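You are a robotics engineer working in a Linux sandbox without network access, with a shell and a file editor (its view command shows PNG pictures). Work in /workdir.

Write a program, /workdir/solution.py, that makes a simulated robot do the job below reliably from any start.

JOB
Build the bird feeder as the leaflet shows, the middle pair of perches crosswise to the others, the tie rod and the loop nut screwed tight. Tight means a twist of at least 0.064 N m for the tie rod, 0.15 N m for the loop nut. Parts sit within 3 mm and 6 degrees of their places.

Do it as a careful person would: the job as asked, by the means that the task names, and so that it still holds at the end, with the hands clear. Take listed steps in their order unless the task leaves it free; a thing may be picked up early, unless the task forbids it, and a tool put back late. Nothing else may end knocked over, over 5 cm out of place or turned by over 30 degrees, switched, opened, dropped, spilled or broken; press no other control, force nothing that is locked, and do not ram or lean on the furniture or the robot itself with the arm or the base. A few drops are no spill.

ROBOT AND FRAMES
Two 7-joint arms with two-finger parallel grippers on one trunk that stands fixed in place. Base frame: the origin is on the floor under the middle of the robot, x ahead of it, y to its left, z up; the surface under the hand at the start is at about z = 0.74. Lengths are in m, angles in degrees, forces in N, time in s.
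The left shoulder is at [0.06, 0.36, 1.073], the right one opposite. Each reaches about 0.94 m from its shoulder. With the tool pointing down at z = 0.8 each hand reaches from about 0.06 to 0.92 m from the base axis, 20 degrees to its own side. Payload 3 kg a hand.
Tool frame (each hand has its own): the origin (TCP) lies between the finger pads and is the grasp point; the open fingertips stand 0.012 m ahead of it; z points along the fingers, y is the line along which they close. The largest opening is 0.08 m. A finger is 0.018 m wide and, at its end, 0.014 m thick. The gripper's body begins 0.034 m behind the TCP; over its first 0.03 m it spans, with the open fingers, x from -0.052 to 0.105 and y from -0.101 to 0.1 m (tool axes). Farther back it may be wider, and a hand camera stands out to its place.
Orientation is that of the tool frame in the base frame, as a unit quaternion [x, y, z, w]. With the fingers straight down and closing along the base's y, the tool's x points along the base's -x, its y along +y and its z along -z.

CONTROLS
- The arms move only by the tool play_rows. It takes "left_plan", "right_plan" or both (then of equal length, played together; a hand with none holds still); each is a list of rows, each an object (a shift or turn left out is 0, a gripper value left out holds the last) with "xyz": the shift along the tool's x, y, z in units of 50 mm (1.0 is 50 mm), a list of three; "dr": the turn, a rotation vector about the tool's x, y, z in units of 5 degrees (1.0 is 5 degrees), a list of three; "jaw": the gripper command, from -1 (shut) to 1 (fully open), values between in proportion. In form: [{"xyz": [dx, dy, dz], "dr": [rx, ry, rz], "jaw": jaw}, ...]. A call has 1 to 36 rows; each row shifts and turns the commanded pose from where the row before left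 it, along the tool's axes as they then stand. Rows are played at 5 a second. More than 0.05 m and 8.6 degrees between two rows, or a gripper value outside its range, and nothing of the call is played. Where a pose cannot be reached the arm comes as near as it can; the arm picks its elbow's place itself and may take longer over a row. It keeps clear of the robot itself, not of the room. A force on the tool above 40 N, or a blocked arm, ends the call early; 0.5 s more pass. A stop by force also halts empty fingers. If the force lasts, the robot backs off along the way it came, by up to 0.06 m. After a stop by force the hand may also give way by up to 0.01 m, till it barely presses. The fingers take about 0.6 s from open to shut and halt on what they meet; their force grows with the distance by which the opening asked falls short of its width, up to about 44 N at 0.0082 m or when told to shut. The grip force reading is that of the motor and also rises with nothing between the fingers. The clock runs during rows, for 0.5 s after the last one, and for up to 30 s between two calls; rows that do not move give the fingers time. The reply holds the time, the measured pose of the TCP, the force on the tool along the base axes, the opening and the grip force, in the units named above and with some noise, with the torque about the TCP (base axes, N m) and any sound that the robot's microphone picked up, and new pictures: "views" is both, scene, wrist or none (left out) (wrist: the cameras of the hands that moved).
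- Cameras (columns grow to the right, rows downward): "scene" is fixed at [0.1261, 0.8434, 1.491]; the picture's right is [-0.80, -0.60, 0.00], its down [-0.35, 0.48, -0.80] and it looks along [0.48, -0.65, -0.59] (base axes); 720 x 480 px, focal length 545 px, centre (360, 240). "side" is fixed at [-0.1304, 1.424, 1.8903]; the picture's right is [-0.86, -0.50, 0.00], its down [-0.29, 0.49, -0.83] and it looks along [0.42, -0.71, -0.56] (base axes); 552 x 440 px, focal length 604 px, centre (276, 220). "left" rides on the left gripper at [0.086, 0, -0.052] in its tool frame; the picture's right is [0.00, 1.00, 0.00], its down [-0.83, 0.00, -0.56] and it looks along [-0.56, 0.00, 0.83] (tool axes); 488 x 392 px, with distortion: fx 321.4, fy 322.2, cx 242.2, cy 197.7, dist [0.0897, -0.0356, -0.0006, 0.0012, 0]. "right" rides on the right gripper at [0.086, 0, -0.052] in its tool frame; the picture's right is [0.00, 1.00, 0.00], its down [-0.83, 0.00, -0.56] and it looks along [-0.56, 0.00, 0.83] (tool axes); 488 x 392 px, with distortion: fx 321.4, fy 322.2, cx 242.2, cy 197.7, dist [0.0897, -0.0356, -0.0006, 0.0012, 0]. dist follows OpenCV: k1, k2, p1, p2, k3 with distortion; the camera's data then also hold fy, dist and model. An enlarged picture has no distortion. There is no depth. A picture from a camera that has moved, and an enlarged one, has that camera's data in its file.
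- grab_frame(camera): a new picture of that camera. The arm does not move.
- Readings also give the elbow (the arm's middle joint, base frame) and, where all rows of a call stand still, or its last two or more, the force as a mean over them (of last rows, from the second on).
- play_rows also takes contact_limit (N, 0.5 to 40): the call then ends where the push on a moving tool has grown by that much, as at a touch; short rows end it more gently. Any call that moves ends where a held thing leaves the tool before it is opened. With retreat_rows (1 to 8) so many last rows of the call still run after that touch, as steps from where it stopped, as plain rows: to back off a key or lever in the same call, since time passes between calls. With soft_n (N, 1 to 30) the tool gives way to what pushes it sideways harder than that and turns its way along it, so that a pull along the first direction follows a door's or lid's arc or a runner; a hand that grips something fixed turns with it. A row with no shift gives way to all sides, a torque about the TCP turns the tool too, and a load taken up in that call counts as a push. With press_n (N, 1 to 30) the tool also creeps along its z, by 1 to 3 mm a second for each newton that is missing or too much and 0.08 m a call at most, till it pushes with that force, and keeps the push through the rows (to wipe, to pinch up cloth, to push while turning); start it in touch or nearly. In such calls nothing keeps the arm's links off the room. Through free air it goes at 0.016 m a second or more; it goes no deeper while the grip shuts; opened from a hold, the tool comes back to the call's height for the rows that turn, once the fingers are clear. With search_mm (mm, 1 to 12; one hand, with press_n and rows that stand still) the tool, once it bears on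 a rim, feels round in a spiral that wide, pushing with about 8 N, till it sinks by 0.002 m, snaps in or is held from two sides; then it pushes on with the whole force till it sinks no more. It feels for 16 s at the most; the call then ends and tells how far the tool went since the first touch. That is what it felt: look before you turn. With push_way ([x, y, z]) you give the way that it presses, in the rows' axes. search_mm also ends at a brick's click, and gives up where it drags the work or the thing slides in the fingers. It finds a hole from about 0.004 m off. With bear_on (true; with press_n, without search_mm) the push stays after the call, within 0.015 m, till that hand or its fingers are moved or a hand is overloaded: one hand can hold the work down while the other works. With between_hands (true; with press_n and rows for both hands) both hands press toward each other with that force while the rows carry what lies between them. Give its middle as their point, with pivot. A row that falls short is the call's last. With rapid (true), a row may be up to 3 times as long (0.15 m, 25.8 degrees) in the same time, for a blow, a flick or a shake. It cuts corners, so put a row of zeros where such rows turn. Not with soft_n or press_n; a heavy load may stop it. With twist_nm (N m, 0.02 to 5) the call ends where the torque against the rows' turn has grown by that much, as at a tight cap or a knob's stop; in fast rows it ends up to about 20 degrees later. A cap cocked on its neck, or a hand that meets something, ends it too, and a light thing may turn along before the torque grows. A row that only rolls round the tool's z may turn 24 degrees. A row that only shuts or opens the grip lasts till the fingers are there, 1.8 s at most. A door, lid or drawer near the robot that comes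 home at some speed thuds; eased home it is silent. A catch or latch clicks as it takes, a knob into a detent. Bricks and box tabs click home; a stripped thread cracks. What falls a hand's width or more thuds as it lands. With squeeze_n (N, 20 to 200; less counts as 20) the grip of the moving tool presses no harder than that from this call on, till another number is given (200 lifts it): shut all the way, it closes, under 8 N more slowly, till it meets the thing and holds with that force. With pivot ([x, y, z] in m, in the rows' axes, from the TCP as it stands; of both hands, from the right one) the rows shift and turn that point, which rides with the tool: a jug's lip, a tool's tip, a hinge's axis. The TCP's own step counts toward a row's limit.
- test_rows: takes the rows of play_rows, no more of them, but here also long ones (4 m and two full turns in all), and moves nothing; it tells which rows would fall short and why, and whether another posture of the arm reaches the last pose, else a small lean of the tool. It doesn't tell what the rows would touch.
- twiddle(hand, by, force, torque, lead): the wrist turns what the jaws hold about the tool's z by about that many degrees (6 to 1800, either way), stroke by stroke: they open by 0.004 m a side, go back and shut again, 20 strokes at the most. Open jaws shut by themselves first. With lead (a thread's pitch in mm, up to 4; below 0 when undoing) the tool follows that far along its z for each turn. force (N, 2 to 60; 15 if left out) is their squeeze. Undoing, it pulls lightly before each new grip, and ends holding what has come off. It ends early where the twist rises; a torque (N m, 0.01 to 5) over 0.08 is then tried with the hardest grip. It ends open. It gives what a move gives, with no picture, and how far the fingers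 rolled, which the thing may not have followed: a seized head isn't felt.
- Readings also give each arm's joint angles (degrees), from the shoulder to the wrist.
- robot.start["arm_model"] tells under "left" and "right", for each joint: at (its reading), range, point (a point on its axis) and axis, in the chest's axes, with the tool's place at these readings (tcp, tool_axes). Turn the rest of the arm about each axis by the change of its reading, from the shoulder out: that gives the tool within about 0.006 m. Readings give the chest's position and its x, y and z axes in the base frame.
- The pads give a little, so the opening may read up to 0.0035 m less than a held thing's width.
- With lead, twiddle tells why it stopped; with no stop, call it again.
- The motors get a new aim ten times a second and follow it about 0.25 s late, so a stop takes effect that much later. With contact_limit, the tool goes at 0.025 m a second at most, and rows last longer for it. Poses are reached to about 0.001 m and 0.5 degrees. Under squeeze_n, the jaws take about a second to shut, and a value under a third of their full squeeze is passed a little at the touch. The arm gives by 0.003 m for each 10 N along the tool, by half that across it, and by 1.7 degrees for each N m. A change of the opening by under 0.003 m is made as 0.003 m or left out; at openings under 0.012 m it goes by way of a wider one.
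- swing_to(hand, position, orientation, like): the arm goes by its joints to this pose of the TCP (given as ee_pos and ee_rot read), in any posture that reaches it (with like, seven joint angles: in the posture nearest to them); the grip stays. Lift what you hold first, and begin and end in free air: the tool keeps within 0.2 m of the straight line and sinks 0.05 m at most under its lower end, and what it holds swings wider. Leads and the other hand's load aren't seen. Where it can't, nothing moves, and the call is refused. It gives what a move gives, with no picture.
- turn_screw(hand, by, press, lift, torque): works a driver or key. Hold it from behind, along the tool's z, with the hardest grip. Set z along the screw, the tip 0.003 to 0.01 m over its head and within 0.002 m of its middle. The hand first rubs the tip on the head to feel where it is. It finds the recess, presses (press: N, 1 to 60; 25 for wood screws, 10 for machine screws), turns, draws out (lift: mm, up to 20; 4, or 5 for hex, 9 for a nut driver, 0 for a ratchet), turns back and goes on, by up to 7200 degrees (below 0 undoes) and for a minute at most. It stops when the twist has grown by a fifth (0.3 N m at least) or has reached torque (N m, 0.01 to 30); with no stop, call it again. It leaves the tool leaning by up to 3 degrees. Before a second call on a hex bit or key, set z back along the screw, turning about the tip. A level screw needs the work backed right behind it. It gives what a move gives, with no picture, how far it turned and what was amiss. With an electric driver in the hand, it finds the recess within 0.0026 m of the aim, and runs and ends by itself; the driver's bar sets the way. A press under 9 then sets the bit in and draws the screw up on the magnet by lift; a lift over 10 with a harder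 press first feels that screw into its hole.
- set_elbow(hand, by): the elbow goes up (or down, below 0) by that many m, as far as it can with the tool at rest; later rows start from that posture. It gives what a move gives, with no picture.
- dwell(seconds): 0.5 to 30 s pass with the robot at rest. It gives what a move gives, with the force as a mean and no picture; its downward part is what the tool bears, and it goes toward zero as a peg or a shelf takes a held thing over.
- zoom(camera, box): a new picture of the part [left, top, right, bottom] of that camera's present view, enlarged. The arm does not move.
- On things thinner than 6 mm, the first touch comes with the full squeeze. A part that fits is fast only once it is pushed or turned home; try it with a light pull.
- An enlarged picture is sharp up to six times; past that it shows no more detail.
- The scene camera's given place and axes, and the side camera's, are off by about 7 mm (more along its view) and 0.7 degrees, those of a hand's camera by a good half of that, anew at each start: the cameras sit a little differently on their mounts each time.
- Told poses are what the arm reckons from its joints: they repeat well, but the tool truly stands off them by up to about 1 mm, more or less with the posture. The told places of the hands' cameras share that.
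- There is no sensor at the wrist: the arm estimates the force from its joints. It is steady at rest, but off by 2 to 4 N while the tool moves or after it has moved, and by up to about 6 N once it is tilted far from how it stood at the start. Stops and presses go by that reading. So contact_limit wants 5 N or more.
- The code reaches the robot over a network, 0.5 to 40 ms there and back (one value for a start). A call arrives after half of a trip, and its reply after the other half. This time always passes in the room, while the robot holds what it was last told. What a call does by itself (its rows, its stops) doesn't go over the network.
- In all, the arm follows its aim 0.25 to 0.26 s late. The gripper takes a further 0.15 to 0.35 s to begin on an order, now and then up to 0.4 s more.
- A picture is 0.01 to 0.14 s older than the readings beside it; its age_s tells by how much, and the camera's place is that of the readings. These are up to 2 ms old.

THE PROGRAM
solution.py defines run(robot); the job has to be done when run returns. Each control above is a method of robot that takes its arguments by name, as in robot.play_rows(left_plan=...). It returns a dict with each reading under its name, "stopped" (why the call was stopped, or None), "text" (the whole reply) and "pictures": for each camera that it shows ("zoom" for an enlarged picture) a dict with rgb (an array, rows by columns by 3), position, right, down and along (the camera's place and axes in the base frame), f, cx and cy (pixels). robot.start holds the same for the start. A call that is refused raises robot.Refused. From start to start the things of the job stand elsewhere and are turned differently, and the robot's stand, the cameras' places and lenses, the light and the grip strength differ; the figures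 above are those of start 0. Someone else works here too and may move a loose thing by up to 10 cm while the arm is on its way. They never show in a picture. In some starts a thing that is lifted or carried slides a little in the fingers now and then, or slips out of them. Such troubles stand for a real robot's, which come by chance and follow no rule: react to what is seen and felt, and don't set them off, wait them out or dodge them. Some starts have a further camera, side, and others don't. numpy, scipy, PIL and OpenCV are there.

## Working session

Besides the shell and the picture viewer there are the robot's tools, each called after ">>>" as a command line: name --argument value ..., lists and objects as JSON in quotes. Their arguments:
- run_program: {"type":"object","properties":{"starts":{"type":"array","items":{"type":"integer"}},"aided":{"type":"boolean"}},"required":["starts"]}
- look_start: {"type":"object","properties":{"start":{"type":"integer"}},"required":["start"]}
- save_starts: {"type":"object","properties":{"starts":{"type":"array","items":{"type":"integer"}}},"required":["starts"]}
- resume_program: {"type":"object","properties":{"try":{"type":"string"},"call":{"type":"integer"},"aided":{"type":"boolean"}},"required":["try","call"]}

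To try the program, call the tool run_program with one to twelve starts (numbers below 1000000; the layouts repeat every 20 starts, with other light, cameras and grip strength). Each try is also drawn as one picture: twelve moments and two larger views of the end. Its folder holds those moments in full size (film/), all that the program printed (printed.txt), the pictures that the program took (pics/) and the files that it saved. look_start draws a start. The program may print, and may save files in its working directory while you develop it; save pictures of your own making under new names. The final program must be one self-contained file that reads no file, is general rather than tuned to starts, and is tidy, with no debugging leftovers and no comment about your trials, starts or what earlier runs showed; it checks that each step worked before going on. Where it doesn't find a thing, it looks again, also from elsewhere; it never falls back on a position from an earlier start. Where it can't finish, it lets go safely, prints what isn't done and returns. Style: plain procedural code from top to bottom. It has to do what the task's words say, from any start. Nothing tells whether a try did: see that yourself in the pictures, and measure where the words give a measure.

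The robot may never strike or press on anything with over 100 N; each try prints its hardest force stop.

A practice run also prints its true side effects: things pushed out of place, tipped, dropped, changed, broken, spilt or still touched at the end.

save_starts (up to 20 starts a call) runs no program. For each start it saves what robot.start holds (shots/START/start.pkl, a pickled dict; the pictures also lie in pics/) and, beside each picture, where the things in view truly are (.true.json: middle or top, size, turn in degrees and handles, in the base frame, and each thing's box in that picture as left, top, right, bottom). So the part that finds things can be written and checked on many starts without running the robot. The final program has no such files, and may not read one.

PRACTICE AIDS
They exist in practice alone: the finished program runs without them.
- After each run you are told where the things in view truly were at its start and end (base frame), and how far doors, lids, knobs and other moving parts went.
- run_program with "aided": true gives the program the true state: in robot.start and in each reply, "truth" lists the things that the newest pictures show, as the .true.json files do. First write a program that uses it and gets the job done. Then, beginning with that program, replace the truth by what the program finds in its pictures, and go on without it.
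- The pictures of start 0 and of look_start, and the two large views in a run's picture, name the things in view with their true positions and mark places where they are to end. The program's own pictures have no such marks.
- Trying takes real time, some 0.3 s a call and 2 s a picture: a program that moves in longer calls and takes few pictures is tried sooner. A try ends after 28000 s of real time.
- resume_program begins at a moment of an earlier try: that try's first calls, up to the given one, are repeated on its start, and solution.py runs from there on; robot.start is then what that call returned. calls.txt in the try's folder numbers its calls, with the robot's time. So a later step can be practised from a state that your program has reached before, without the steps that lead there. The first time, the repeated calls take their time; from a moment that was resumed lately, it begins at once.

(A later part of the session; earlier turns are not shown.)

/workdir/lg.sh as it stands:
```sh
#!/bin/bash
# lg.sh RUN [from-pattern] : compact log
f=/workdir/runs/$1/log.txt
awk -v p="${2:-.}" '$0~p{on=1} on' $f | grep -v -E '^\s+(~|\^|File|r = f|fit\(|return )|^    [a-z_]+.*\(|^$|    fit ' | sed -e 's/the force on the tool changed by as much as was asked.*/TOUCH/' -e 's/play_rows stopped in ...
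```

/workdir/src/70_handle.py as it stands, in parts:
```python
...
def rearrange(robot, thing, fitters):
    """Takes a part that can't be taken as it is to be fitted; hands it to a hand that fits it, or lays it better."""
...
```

>>> run_program --starts '[14,15,16,17,18]' --aided true

```text
start 14: the program ran to its end; ended at 334 s after 178 calls; force stops 0; side effects: none; picture: runs/027_start14/film.png
truly, at the start (base frame, m): feeder dish middle [0.411, 0.108, 0.75], turned -90.0 degrees; seed cone middle [0.459, 0.414, 0.754], turned 23.0 degrees; port block middle [0.228, 0.089, 0.759], turned -67.0 degrees; perch middle [0.448, -0.018, 0.746], turned -158.0 degrees; perch middle [0.484, -0.134, 0.761], turned -172.0 degrees; seed tube middle [0.34, 0.417, 0.765], turned 127.0 degrees; port block middle [0.399, 0.267, 0.759], turned -115.0 degrees; perch middle [0.489, -0.17, 0.761], turned -172.0 degrees; perch middle [0.494, -0.206, 0.761], turned -172.0 degrees; seed tube middle [0.299, 0.276, 0.765], turned -51.0 degrees; port block middle [0.368, 0.572, 0.759], turned 119.0 degrees; perch middle [0.499, -0.241, 0.761], turned -172.0 degrees; perch middle [0.504, -0.277, 0.761], turned -172.0 degrees; seed tube middle [0.617, 0.424, 0.765], turned -155.0 degrees; feeder roof middle [0.315, -0.104, 0.76], turned 30.0 degrees; tie rod middle [0.533, -0.32, 0.888], turned -82.0 degrees
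truly, at the end (base frame, m): feeder dish middle [0.412, 0.107, 0.75], turned -114.0 degrees; seed cone middle [0.459, 0.414, 0.754], turned 23.0 degrees; port block middle [0.228, 0.089, 0.759], turned -67.0 degrees; perch middle [0.448, -0.018, 0.746], turned -158.0 degrees; perch middle [0.484, -0.135, 0.761], turned -172.0 degrees; seed tube middle [0.34, 0.417, 0.765], turned 127.0 degrees; port block middle [0.399, 0.267, 0.759], turned -115.0 degrees; perch middle [0.489, -0.17, 0.761], turned -172.0 degrees; perch middle [0.494, -0.206, 0.761], turned -172.0 degrees; seed tube middle [0.299, 0.276, 0.765], turned -51.0 degrees; port block middle [0.368, 0.572, 0.759], turned 119.0 degrees; perch middle [0.499, -0.241, 0.761], turned -172.0 degrees; perch middle [0.504, -0.277, 0.761], turned -172.0 degrees; seed tube middle [0.617, 0.424, 0.765], turned -155.0 degrees; feeder roof middle [0.315, -0.104, 0.76], turned 30.0 degrees; tie rod middle [0.412, 0.107, 0.896], turned 84.0 degrees

start 15: the program ran to its end; ended at 350 s after 186 calls; force stops 0; side effects: none; picture: runs/027_start15/film.png
truly, at the start (base frame, m): feeder dish middle [0.609, 0.019, 0.75], turned 86.0 degrees; seed cone middle [0.698, 0.275, 0.754], turned -3.0 degrees; port block middle [0.43, -0.129, 0.759], turned -47.0 degrees; perch middle [0.392, 0.042, 0.746], turned 60.0 degrees; perch middle [0.793, -0.085, 0.746], turned -88.0 degrees; seed tube middle [0.409, 0.556, 0.765], turned 115.0 degrees; port block middle [0.395, 0.295, 0.759], turned 111.0 degrees; perch middle [0.538, -0.215, 0.746], turned 123.0 degrees; perch middle [0.629, -0.228, 0.761], turned 174.0 degrees; seed tube middle [0.541, 0.156, 0.765], turned 43.0 degrees; port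 block middle [0.632, 0.476, 0.759], turned 16.0 degrees; perch middle [0.625, -0.264, 0.761], turned 174.0 degrees; perch middle [0.723, -0.392, 0.746], turned 113.0 degrees; seed tube middle [0.659, 0.146, 0.765], turned -94.0 degrees; feeder roof middle [0.426, -0.292, 0.76], turned 60.0 degrees; tie rod middle [0.638, -0.349, 0.888], turned -96.0 degrees
truly, at the end (base frame, m): feeder dish middle [0.612, 0.021, 0.75], turned 48.0 degrees; seed cone middle [0.698, 0.275, 0.754], turned -3.0 degrees; port block middle [0.415, -0.141, 0.759], turned -62.0 degrees; perch middle [0.392, 0.042, 0.746], turned 60.0 degrees; perch middle [0.793, -0.085, 0.746], turned -88.0 degrees; seed tube middle [0.409, 0.556, 0.765], turned 115.0 degrees; port block middle [0.395, 0.295, 0.759], turned 111.0 degrees; perch middle [0.538, -0.215, 0.746], turned 123.0 degrees; perch middle [0.628, -0.228, 0.761], turned 173.0 degrees; seed tube middle [0.541, 0.156, 0.765], turned 43.0 degrees; port block middle [0.632, 0.476, 0.759], turned 16.0 degrees; perch middle [0.624, -0.264, 0.761], turned 173.0 degrees; perch middle [0.723, -0.392, 0.746], turned 113.0 degrees; seed tube middle [0.659, 0.146, 0.765], turned -94.0 degrees; feeder roof middle [0.426, -0.292, 0.76], turned 60.0 degrees; tie rod middle [0.612, 0.021, 0.896], turned 105.0 degrees

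start 16: the program ran to its end; ended at 331 s after 166 calls; force stops 0; side effects: none; picture: runs/027_start16/film.png
truly, at the start (base frame, m): feeder dish middle [0.618, 0.103, 0.75], turned -92.0 degrees; seed cone middle [0.493, 0.46, 0.754], turned 15.0 degrees; port block middle [0.461, 0.082, 0.759], turned 144.0 degrees; perch middle [0.809, 0.006, 0.746], turned 36.0 degrees; perch middle [0.63, -0.11, 0.761], turned 170.0 degrees; seed tube middle [0.533, 0.567, 0.765], turned -25.0 degrees; port block middle [0.527, 0.246, 0.759], turned 19.0 degrees; perch middle [0.624, -0.146, 0.761], turned 170.0 degrees; perch middle [0.618, -0.181, 0.761], turned 170.0 degrees; seed tube middle [0.641, 0.514, 0.765], turned 110.0 degrees; port block middle [0.463, 0.378, 0.759], turned -12.0 degrees; perch middle [0.612, -0.216, 0.761], turned 170.0 degrees; perch middle [0.606, -0.252, 0.761], turned 170.0 degrees; seed tube middle [0.613, 0.36, 0.765], turned -1.0 degrees; feeder roof middle [0.475, -0.105, 0.76], turned 114.0 degrees; tie rod middle [0.62, -0.302, 0.888], turned -100.0 degrees
truly, at the end (base frame, m): feeder dish middle [0.619, 0.104, 0.75], turned -122.0 degrees; seed cone middle [0.493, 0.46, 0.754], turned 15.0 degrees; port block middle [0.461, 0.082, 0.759], turned 144.0 degrees; perch middle [0.809, 0.006, 0.746], turned 36.0 degrees; perch middle [0.63, -0.11, 0.761], turned 170.0 degrees; seed tube middle [0.533, 0.567, 0.765], turned -25.0 degrees; port block middle [0.527, 0.246, 0.759], turned 19.0 degrees; perch middle [0.624, -0.146, 0.761], turned 170.0 degrees; perch middle [0.618, -0.181, 0.761], turned 170.0 degrees; seed tube middle [0.641, 0.514, 0.765], turned 110.0 degrees; port block middle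 [0.463, 0.378, 0.759], turned -12.0 degrees; perch middle [0.612, -0.216, 0.761], turned 170.0 degrees; perch middle [0.605, -0.252, 0.761], turned 170.0 degrees; seed tube middle [0.613, 0.36, 0.765], turned -1.0 degrees; feeder roof middle [0.475, -0.105, 0.76], turned 114.0 degrees; tie rod middle [0.619, 0.104, 0.896], turned 57.0 degrees

start 17: the program ran to its end; ended at 324 s after 174 calls; force stops 0; side effects: none; picture: runs/027_start17/film.png
truly, at the start (base frame, m): feeder dish middle [0.421, -0.109, 0.75], turned -177.0 degrees; seed cone middle [0.397, 0.386, 0.754], turned 115.0 degrees; port block middle [0.343, 0.273, 0.759], turned 71.0 degrees; perch middle [0.564, -0.006, 0.746], turned -17.0 degrees; perch middle [0.669, -0.073, 0.761], turned -155.0 degrees; seed tube middle [0.439, 0.177, 0.765], turned -101.0 degrees; port block middle [0.4, 0.081, 0.759], turned -177.0 degrees; perch middle [0.684, -0.105, 0.761], turned -155.0 degrees; perch middle [0.7, -0.138, 0.761], turned -155.0 degrees; seed tube middle [0.653, 0.269, 0.765], turned 2.0 degrees; port block middle [0.623, 0.145, 0.759], turned -111.0 degrees; perch middle [0.715, -0.17, 0.761], turned -155.0 degrees; perch middle [0.731, -0.203, 0.761], turned -155.0 degrees; seed tube middle [0.659, 0.429, 0.765], turned 110.0 degrees; feeder roof middle [0.402, -0.307, 0.76], turned -178.0 degrees; tie rod middle [0.771, -0.235, 0.888], turned -65.0 degrees
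truly, at the end (base frame, m): feeder dish middle [0.417, -0.111, 0.75], turned 127.0 degrees; seed cone middle [0.397, 0.386, 0.754], turned 115.0 degrees; port block middle [0.343, 0.273, 0.759], turned 71.0 degrees; perch middle [0.564, -0.006, 0.746], turned -17.0 degrees; perch middle [0.669, -0.073, 0.761], turned -155.0 degrees; seed tube middle [0.439, 0.177, 0.765], turned -101.0 degrees; port block middle [0.4, 0.081, 0.759], turned -177.0 degrees; perch middle [0.684, -0.105, 0.761], turned -155.0 degrees; perch middle [0.7, -0.138, 0.761], turned -155.0 degrees; seed tube middle [0.653, 0.269, 0.765], turned 2.0 degrees; port block middle [0.623, 0.145, 0.759], turned -111.0 degrees; perch middle [0.715, -0.17, 0.761], turned -155.0 degrees; perch middle [0.73, -0.203, 0.761], turned -153.0 degrees; seed tube middle [0.659, 0.429, 0.765], turned 110.0 degrees; feeder roof middle [0.402, -0.307, 0.76], turned -178.0 degrees; tie rod middle [0.417, -0.111, 0.896], turned 83.0 degrees

start 18: the program ran to its end; ended at 326 s after 179 calls; force stops 0; side effects: none; picture: runs/027_start18/film.png
truly, at the start (base frame, m): feeder dish middle [0.511, 0.068, 0.75], turned -87.0 degrees; seed cone middle [0.63, 0.46, 0.754], turned 48.0 degrees; port block middle [0.368, 0.003, 0.759], turned -97.0 degrees; perch middle [0.672, -0.053, 0.746], turned 19.0 degrees; perch middle [0.55, -0.129, 0.75], turned -174.0 degrees; seed tube middle [0.401, 0.493, 0.765], turned -127.0 degrees; port block middle [0.367, 0.188, 0.759], turned 113.0 degrees; perch middle [0.622, -0.206, 0.761], turned -179.0 degrees; perch middle [0.622, -0.242, 0.761], turned -179.0 degrees; seed tube middle [0.537, 0.45, 0.765], turned -6.0 degrees; port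 block middle [0.489, 0.24, 0.759], turned 168.0 degrees; perch middle [0.469, -0.241, 0.746], turned -175.0 degrees; perch middle [0.554, -0.297, 0.746], turned 107.0 degrees; seed tube middle [0.468, 0.35, 0.765], turned -140.0 degrees; feeder roof middle [0.364, -0.144, 0.76], turned 178.0 degrees; tie rod middle [0.647, -0.361, 0.888], turned -89.0 degrees
truly, at the end (base frame, m): feeder dish middle [0.51, 0.067, 0.75], turned -113.0 degrees; seed cone middle [0.63, 0.46, 0.754], turned 48.0 degrees; port block middle [0.368, 0.003, 0.759], turned -97.0 degrees; perch middle [0.672, -0.053, 0.746], turned 19.0 degrees; perch middle [0.55, -0.129, 0.75], turned -174.0 degrees; seed tube middle [0.401, 0.493, 0.765], turned -127.0 degrees; port block middle [0.367, 0.188, 0.759], turned 113.0 degrees; perch middle [0.622, -0.207, 0.761], turned -179.0 degrees; perch middle [0.622, -0.242, 0.761], turned -179.0 degrees; seed tube middle [0.537, 0.45, 0.765], turned -6.0 degrees; port block middle [0.489, 0.24, 0.759], turned 168.0 degrees; perch middle [0.469, -0.241, 0.746], turned -175.0 degrees; perch middle [0.554, -0.297, 0.746], turned 107.0 degrees; seed tube middle [0.468, 0.35, 0.765], turned -140.0 degrees; feeder roof middle [0.364, -0.144, 0.76], turned 178.0 degrees; tie rod middle [0.51, 0.067, 0.896], turned 120.0 degrees
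```

```bash
cd /workdir && for s in 14 15 16 17 18; do echo == $s; grep -E "PRINT|ends|handed|caught|turns along|at place|looked|descend" runs/027_start$s/log.txt | cut -c1-170; done; ./lg.sh 027_start17 "handed" 150 | grep -E "stroke|grasp|!"
```

```text
== 14
[114s c58 v21]   at place None
[151s c81 v32]   ends [ 0.9886  0.1455 -0.0391] err [ 1.7 -2.9 -7.6] lean 92.2/94 yaw -170.7/-78.0
[151s c81 v32]   looked rod [('rod', 0.78, 'err [ 1.7 -2.9 -7.6] lean 92.2/94 yaw -170.7/-78.0')]
[200s c109 v36]   handed over from right
[211s c120 v39]   descend False [ 0.7 -0.3 13.3] [0.1, 0.0, 0.8]
[223s c127 v40]   caught True
[327s c174 v42]   turns along True
== 15
[125s c58 v21]   at place None
[166s c80 v32]   ends [-0.9994  0.0243  0.0244] err [1.6 0.4 1.1] lean 88.6/90 yaw 178.8/-91.0
[166s c80 v32]   looked rod [('rod', 0.72, 'err [1.6 0.4 1.1] lean 88.6/90 yaw 178.8/-91.0')]
[213s c105 v36]   handed over from left
[230s c122 v39]   descend False [ 0.5 -0.   8.2] [-2.1, 0.1, 1.3]
[242s c130 v40]   caught True
[343s c182 v42]   turns along True
== 16
[144s c59 v21]   at place None
[205s c101 v33]   descend False [-0.2 -0.   8.2] [-0.9, -2.6, -0.6]
[217s c109 v34]   caught True
[322s c161 v36]   turns along True
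== 17
[110s c56 v21]   at place None
[146s c79 v32]   ends [0.9909 0.1343 0.0074] err [  8.    5.9 -21. ] lean 89.6/99 yaw 7.7/-83.0
[146s c79 v32]   looked rod [('rod', 0.69, 'err [  8.    5.9 -21. ] lean 89.6/99 yaw 7.7/-83.0')]
[189s c100 v37]   handed over from right
[204s c115 v40]   descend False [ 0.  -0.4  8.1] [2.0, 0.1, 0.6]
[216s c122 v41]   caught True
[315s c170 v43]   turns along True
== 18
[118s c60 v21]   at place None
[149s c82 v32]   ends [ 0.9288  0.3502 -0.1212] err [-0.2  1.1 -5.3] lean 97.0/98 yaw -159.4/-69.0
[149s c82 v32]   looked rod [('rod', 0.6, 'err [-0.2  1.1 -5.3] lean 97.0/98 yaw -159.4/-69.0')]
[190s c104 v36]   handed over from right
[203s c117 v39]   descend False [0.3 0.1 8.5] [-1.2, 0.7, -0.5]
[215s c124 v40]   caught True
[318s c175 v42]   turns along True
[199s c112 v40]   ! row 2 (left hand): TOUCH
[201s c114 v40]   ! row 3 (left hand): TOUCH
[202s c115 v40]   ! row 3 (left hand): TOUCH
[212s c118 v40]   stroke 289 280 [ 0.4181 -0.1111  1.0187] [-0.8, -0.3, 0.9] -0.11
[222s c125 v41]   grasp left rod 0.0118
[227s c128 v41]   stroke 300 290 [ 0.4186 -0.1106  1.0176] [0.3, -1.9, 0.9] -0.15
[233s c131 v41]   grasp left rod 0.012
[238s c134 v41]   stroke 300 289 [ 0.4191 -0.1107  1.0168] [0.1, -1.6, 3.7] -0.18
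[244s c138 v41]   grasp left rod 0.0118
[249s c141 v41]   stroke 300 290 [ 0.4181 -0.1112  1.0162] [0.5, -1.1, 0.6] -0.01
[255s c144 v41]   grasp left rod 0.0118
[260s c147 v41]   stroke 300 289 [ 0.4187 -0.1109  1.0152] [1.1, 0.0, 0.1] 0.06
[266s c150 v41]   grasp left rod 0.012
[271s c153 v41]   stroke 300 288 [ 0.4183 -0.1114  1.0141] [0.3, -1.5, -0.9] 0.07
[276s c156 v41]   grasp left rod 0.0118
[281s c159 v41]   stroke 300 288 [ 0.4186 -0.1117  1.0131] [1.0, -0.6, -0.2] -0.21
[283s c161 v41]   ! twiddle the twist at the wrist rose to the torque asked for fingers rolled: 72.0 strokes: 3 stopped: the twist at the wrist rose t
[307s c163 v41]   grasp left rod 0.0118
[308s c165 v41]   ! row 3 (left hand): the torque grew by the amount asked; the commanded pose is n 
[309s c165 v41]   stroke 18 6 [ 0.418  -0.111   1.0124] [0.3, -1.5, -0.3] -0.21
[315s c169 v42]   stroke 24 23 [ 0.4179 -0.1113  1.0124] [-0.6, 0.7, -1.0] 0.11
```

```bash
cd /workdir && ls && cat build.sh && wc -l src/* && cat tail.py
```

```text
__pycache__
build.sh
bundle.py
d_drop.py
d_exp.py
d_nut.py
dev.py
dims.py
e1.py
e2.py
e3.py
e30.py
e31.py
e32.py
e33.py
e34.py
ed.py
kin0.py
lg.sh
lib0.py
meas.py
mk.py
mont.py
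ov.py
pics
runs
shots
solution.py
src
start0
t1.py
t10.py
t11.py
t12.py
t13.py
t14.py
t15.py
t16.py
t17.py
t18.py
t19.py
t2.py
t20.py
t21.py
t22.py
t23.py
t24.py
t25.py
t26.py
t27.py
t28.py
t29.py
t3.py
t30.py
t31.py
t32.py
t33.py
t34.py
t35.py
t36.py
t4.py
t5.py
t6.py
t7.py
t8.py
t9.py
tail.py
v
vw.py
#!/bin/bash
# build.sh [dev files...]: src/*.py (+ dev files) -> solution.py
cd /workdir; cat src/*.py "$@" > solution.py; python3 -m py_compile solution.py && wc -l solution.py
    76 src/10_geometry.py
    52 src/20_shapes.py
   110 src/30_parts.py
    45 src/40_hand.py
   229 src/42_arms.py
   146 src/45_moves.py
   161 src/50_edges.py
   297 src/55_find.py
   311 src/60_look.py
   311 src/70_handle.py
   606 src/80_build.py
  2344 total


# ================================================================ development aids (not in the final program)
import pickle as _pickle, time as _time, traceback as _tb, zlib as _zlib, base64 as _b64
np.set_printoptions(precision=4, suppress=True, linewidth=200)
_D = {"n": 0, "calls": 0, "t0": _time.time(), "c0": _time.process_time(), "truth": [], "view": None, "fits": []}
_NAMES = {'feeder dish': 'dish', 'tie rod': 'rod', 'perch': 'perch', 'seed tube': 'tube', 'port block': 'block', 'seed cone': 'cone', 'feeder roof': 'roof', 'loop nut': 'nut'}
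def log(*a):
    with open("log.txt", "a") as f: _print(f"[{STATE['now']['time_s']:.0f}s c{_D['calls']} v{_D['n']}]", *a, file=f)
_print = print
def print(*a): log("PRINT", *a)
class _Robot:
    def __init__(self, r): self.r = r; self.start = r.start; self.Refused = r.Refused
    def __getattr__(self, name):
        def call(**kw):
            _D["calls"] += 1
            reply = getattr(self.r, name)(**kw)
            if reply.get("truth"): _D["truth"] = reply["truth"]["things"] if isinstance(reply["truth"], dict) else reply["truth"]
            text = [l for l in reply["text"].split("\n") if l and not l.startswith(("left_", "right_", "chest", "time_s"))]
            if name != "zoom" and (reply.get("stopped") or any(w in reply["text"] for w in ("reach", "short", "thud", "crack", "click", "sound", "heard", "strokes"))): log("  !", name, (reply.get("stopped") or "")[:90], " ".join(t for t in text if "joints allow" not in t and t != reply.get("stopped"))[:160])
            return reply
        return call
def _small(v): return {k: (cv2.imencode(".jpg", x, [cv2.IMWRITE_JPEG_QUALITY, 97])[1] if k == "rgb" else x) for k, x in v.items() if k not in ("slopes", "masks")}
def _state(): return {k: ([{a: b for a, b in t.items() if a != "views"} for t in v] if k == "things" else {a: b for a, b in v.items() if a != "pictures"} if k == "now" else v) for k, v in STATE.items() if k != "misleading"}
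_photo = photograph
def photograph(robot, hand, points=None):
    v = _photo(robot, hand, points); _D["n"] += 1; v["id"] = _D["n"]
    _pickle.dump({"view": _small(v), "state": _state(), "truth": _D["truth"]}, open(f"v{_D['n']:03d}.pkl", "wb")); return v
def err(thing):
    m = middle_of(thing["kind"], thing["pose"]); c = [t for t in _D["truth"] if _NAMES.get(t["name"]) == thing["kind"]]
    if not c: return "no truth"
    t = min(c, key=lambda t: np.linalg.norm(m - t["centre"]))
    return f"err {np.round((m - t['centre']) * 1000, 1)} lean {lean_of(thing['pose']):.1f}/{t['tilt']} yaw {heading(thing['pose']):.1f}/{t['yaw']}"
def show_things():
    for t in STATE["things"]: log("   ", t["kind"], middle_of(t["kind"], t["pose"]).round(3), f"lean {lean_of(t['pose']):.0f} yaw {heading(t['pose']):.0f} s {t.get('score', 0):.2f}")
def checkpoint(name):
    _pickle.dump((_state(), _D["calls"], _D["n"]), open(f"cp_{name}.pkl", "wb")); log("checkpoint", name, f"cpu {_time.process_time() - _D['c0']:.0f} real {_time.time() - _D['t0']:.0f}")
def restore(robot, text):
    s, _D["calls"], _D["n"] = _pickle.loads(_zlib.decompress(_b64.b64decode(text))); STATE.clear(); STATE.update({"misleading": [], "shunned": [], "troubles": [], "refused": [], "astray": False, **s}); note(robot.start)
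_measure = measure
def measure(views, things, frame, spread, search):
    m, share = _measure(views, things, frame, spread, search); c = m @ frame
    if _tb.extract_stack()[-2].name == "fit_feeder" or _tb.extract_stack()[-3].name == "fit_feeder": return m, share
    log("    fit", "+".join(t["kind"] for t in things[:2]), [v.get("id") for v in views], f"{share:.2f}", ((c[:3, 3] - frame[:3, 3]) @ frame[:3, :3] * 1000).round(1), np.degrees(rotation_vector(frame[:3, :3].T @ c[:3, :3])).round(1)); return m, share
def _wrap(name, after):
    f = globals()[name]
    def g(*a, **k):
        r = f(*a, **k); after(r, *a); return r
    globals()[name] = g
_wrap("sharpen", lambda r, robot, h, t: log("  sharpen", h, t["kind"], err(t)))
_wrap("grasp", lambda r, robot, h, t, g: t["kind"] in THREADS and t["pose"][2, 3] and False or log("  grasp", h, t["kind"], gap(h)))
_wrap("measure_hold", lambda r, v, t: log("  hold", err(t)))
_wrap("sight_seat", lambda r, robot, t, st, *a: log("  support", err(last_built(st["support"]))))
_wrap("sight_rod_top", lambda r, robot, t: log("  rod top", r, "axis", last_built("dish")["pose"][:2, 3]))
_wrap("descend", lambda r, robot, t, p, hs: log("  descend", r, ((t["pose"][:3, 3] - p[:3, 3]) * 1000).round(1), STATE["now"][t["hand"] + "_ft_force"]))
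_wrap("is_seated", lambda r, v, t, st: log("  seated", r, err(t)))
_wrap("look_closely", lambda r, robot, t: log("  looked", t["kind"], [(x["kind"], round(x["score"], 2), err(x)) for x in STATE["things"] if x.get("views")]))
_wrap("turn_feeder", lambda r, robot, d: log("  turned", d, err(last_built("dish"))))
_wrap("put_down", lambda r, robot, h, *p: log("  put down", h))
_carry = carry_out
def carry_out(robot, step):
    n = len(built_things()) - 1
    checkpoint(f"s{n}"); log("STEP", n, step["kind"]); _carry(robot, step)
_recover = recover
def recover(robot, step):
    _D["rec"] = _D.get("rec", 0) + 1; checkpoint(f"h{_D['rec']}"); return _recover(robot, step)
def steps(robot, first, last, hitch=False):
    try:
        if hitch: recover(robot, LEAFLET[first])
        for n in range(first, last): carry_out(robot, LEAFLET[n])
        checkpoint(f"s{last}")
    except Exception: print(_tb.format_exc()); checkpoint("fail")
_run = run
def run(robot):
    try: _run(_Robot(robot)); checkpoint("end")
    except Exception: print(_tb.format_exc()); checkpoint("fail")
_wrap("has_caught", lambda r, robot, t, st: log("  caught", r))
_wrap("turns_along", lambda r, robot, h, lean: log("  turns along", r))
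_wrap("stroke", lambda r, robot, h, d, p, *a: log("  stroke", round(d), round(r), tool_pose(h)[:3, 3], STATE["now"][h + "_ft_force"], STATE["now"][h + "_wrist_torque"][2]))
_wrap("sight_feeder", lambda r, robot, h, *d: log("  feeder", err(last_built("dish"))))
_wrap("locate_feeder", lambda r, robot: log("  located", err(last_built("dish"))))
_wrap("part_at_place", lambda r, v, st: log("  at place", r and (round(r["score"], 2), err(r))))
_wrap("hand_over", lambda r, robot, g, gs: log("  handed over from", g))
_wrap("post_watcher", lambda r, robot, t, p: log("  watcher", r, r and tool_pose(r)[:3, 3], f"perch way {heading(p):.0f}"))
```

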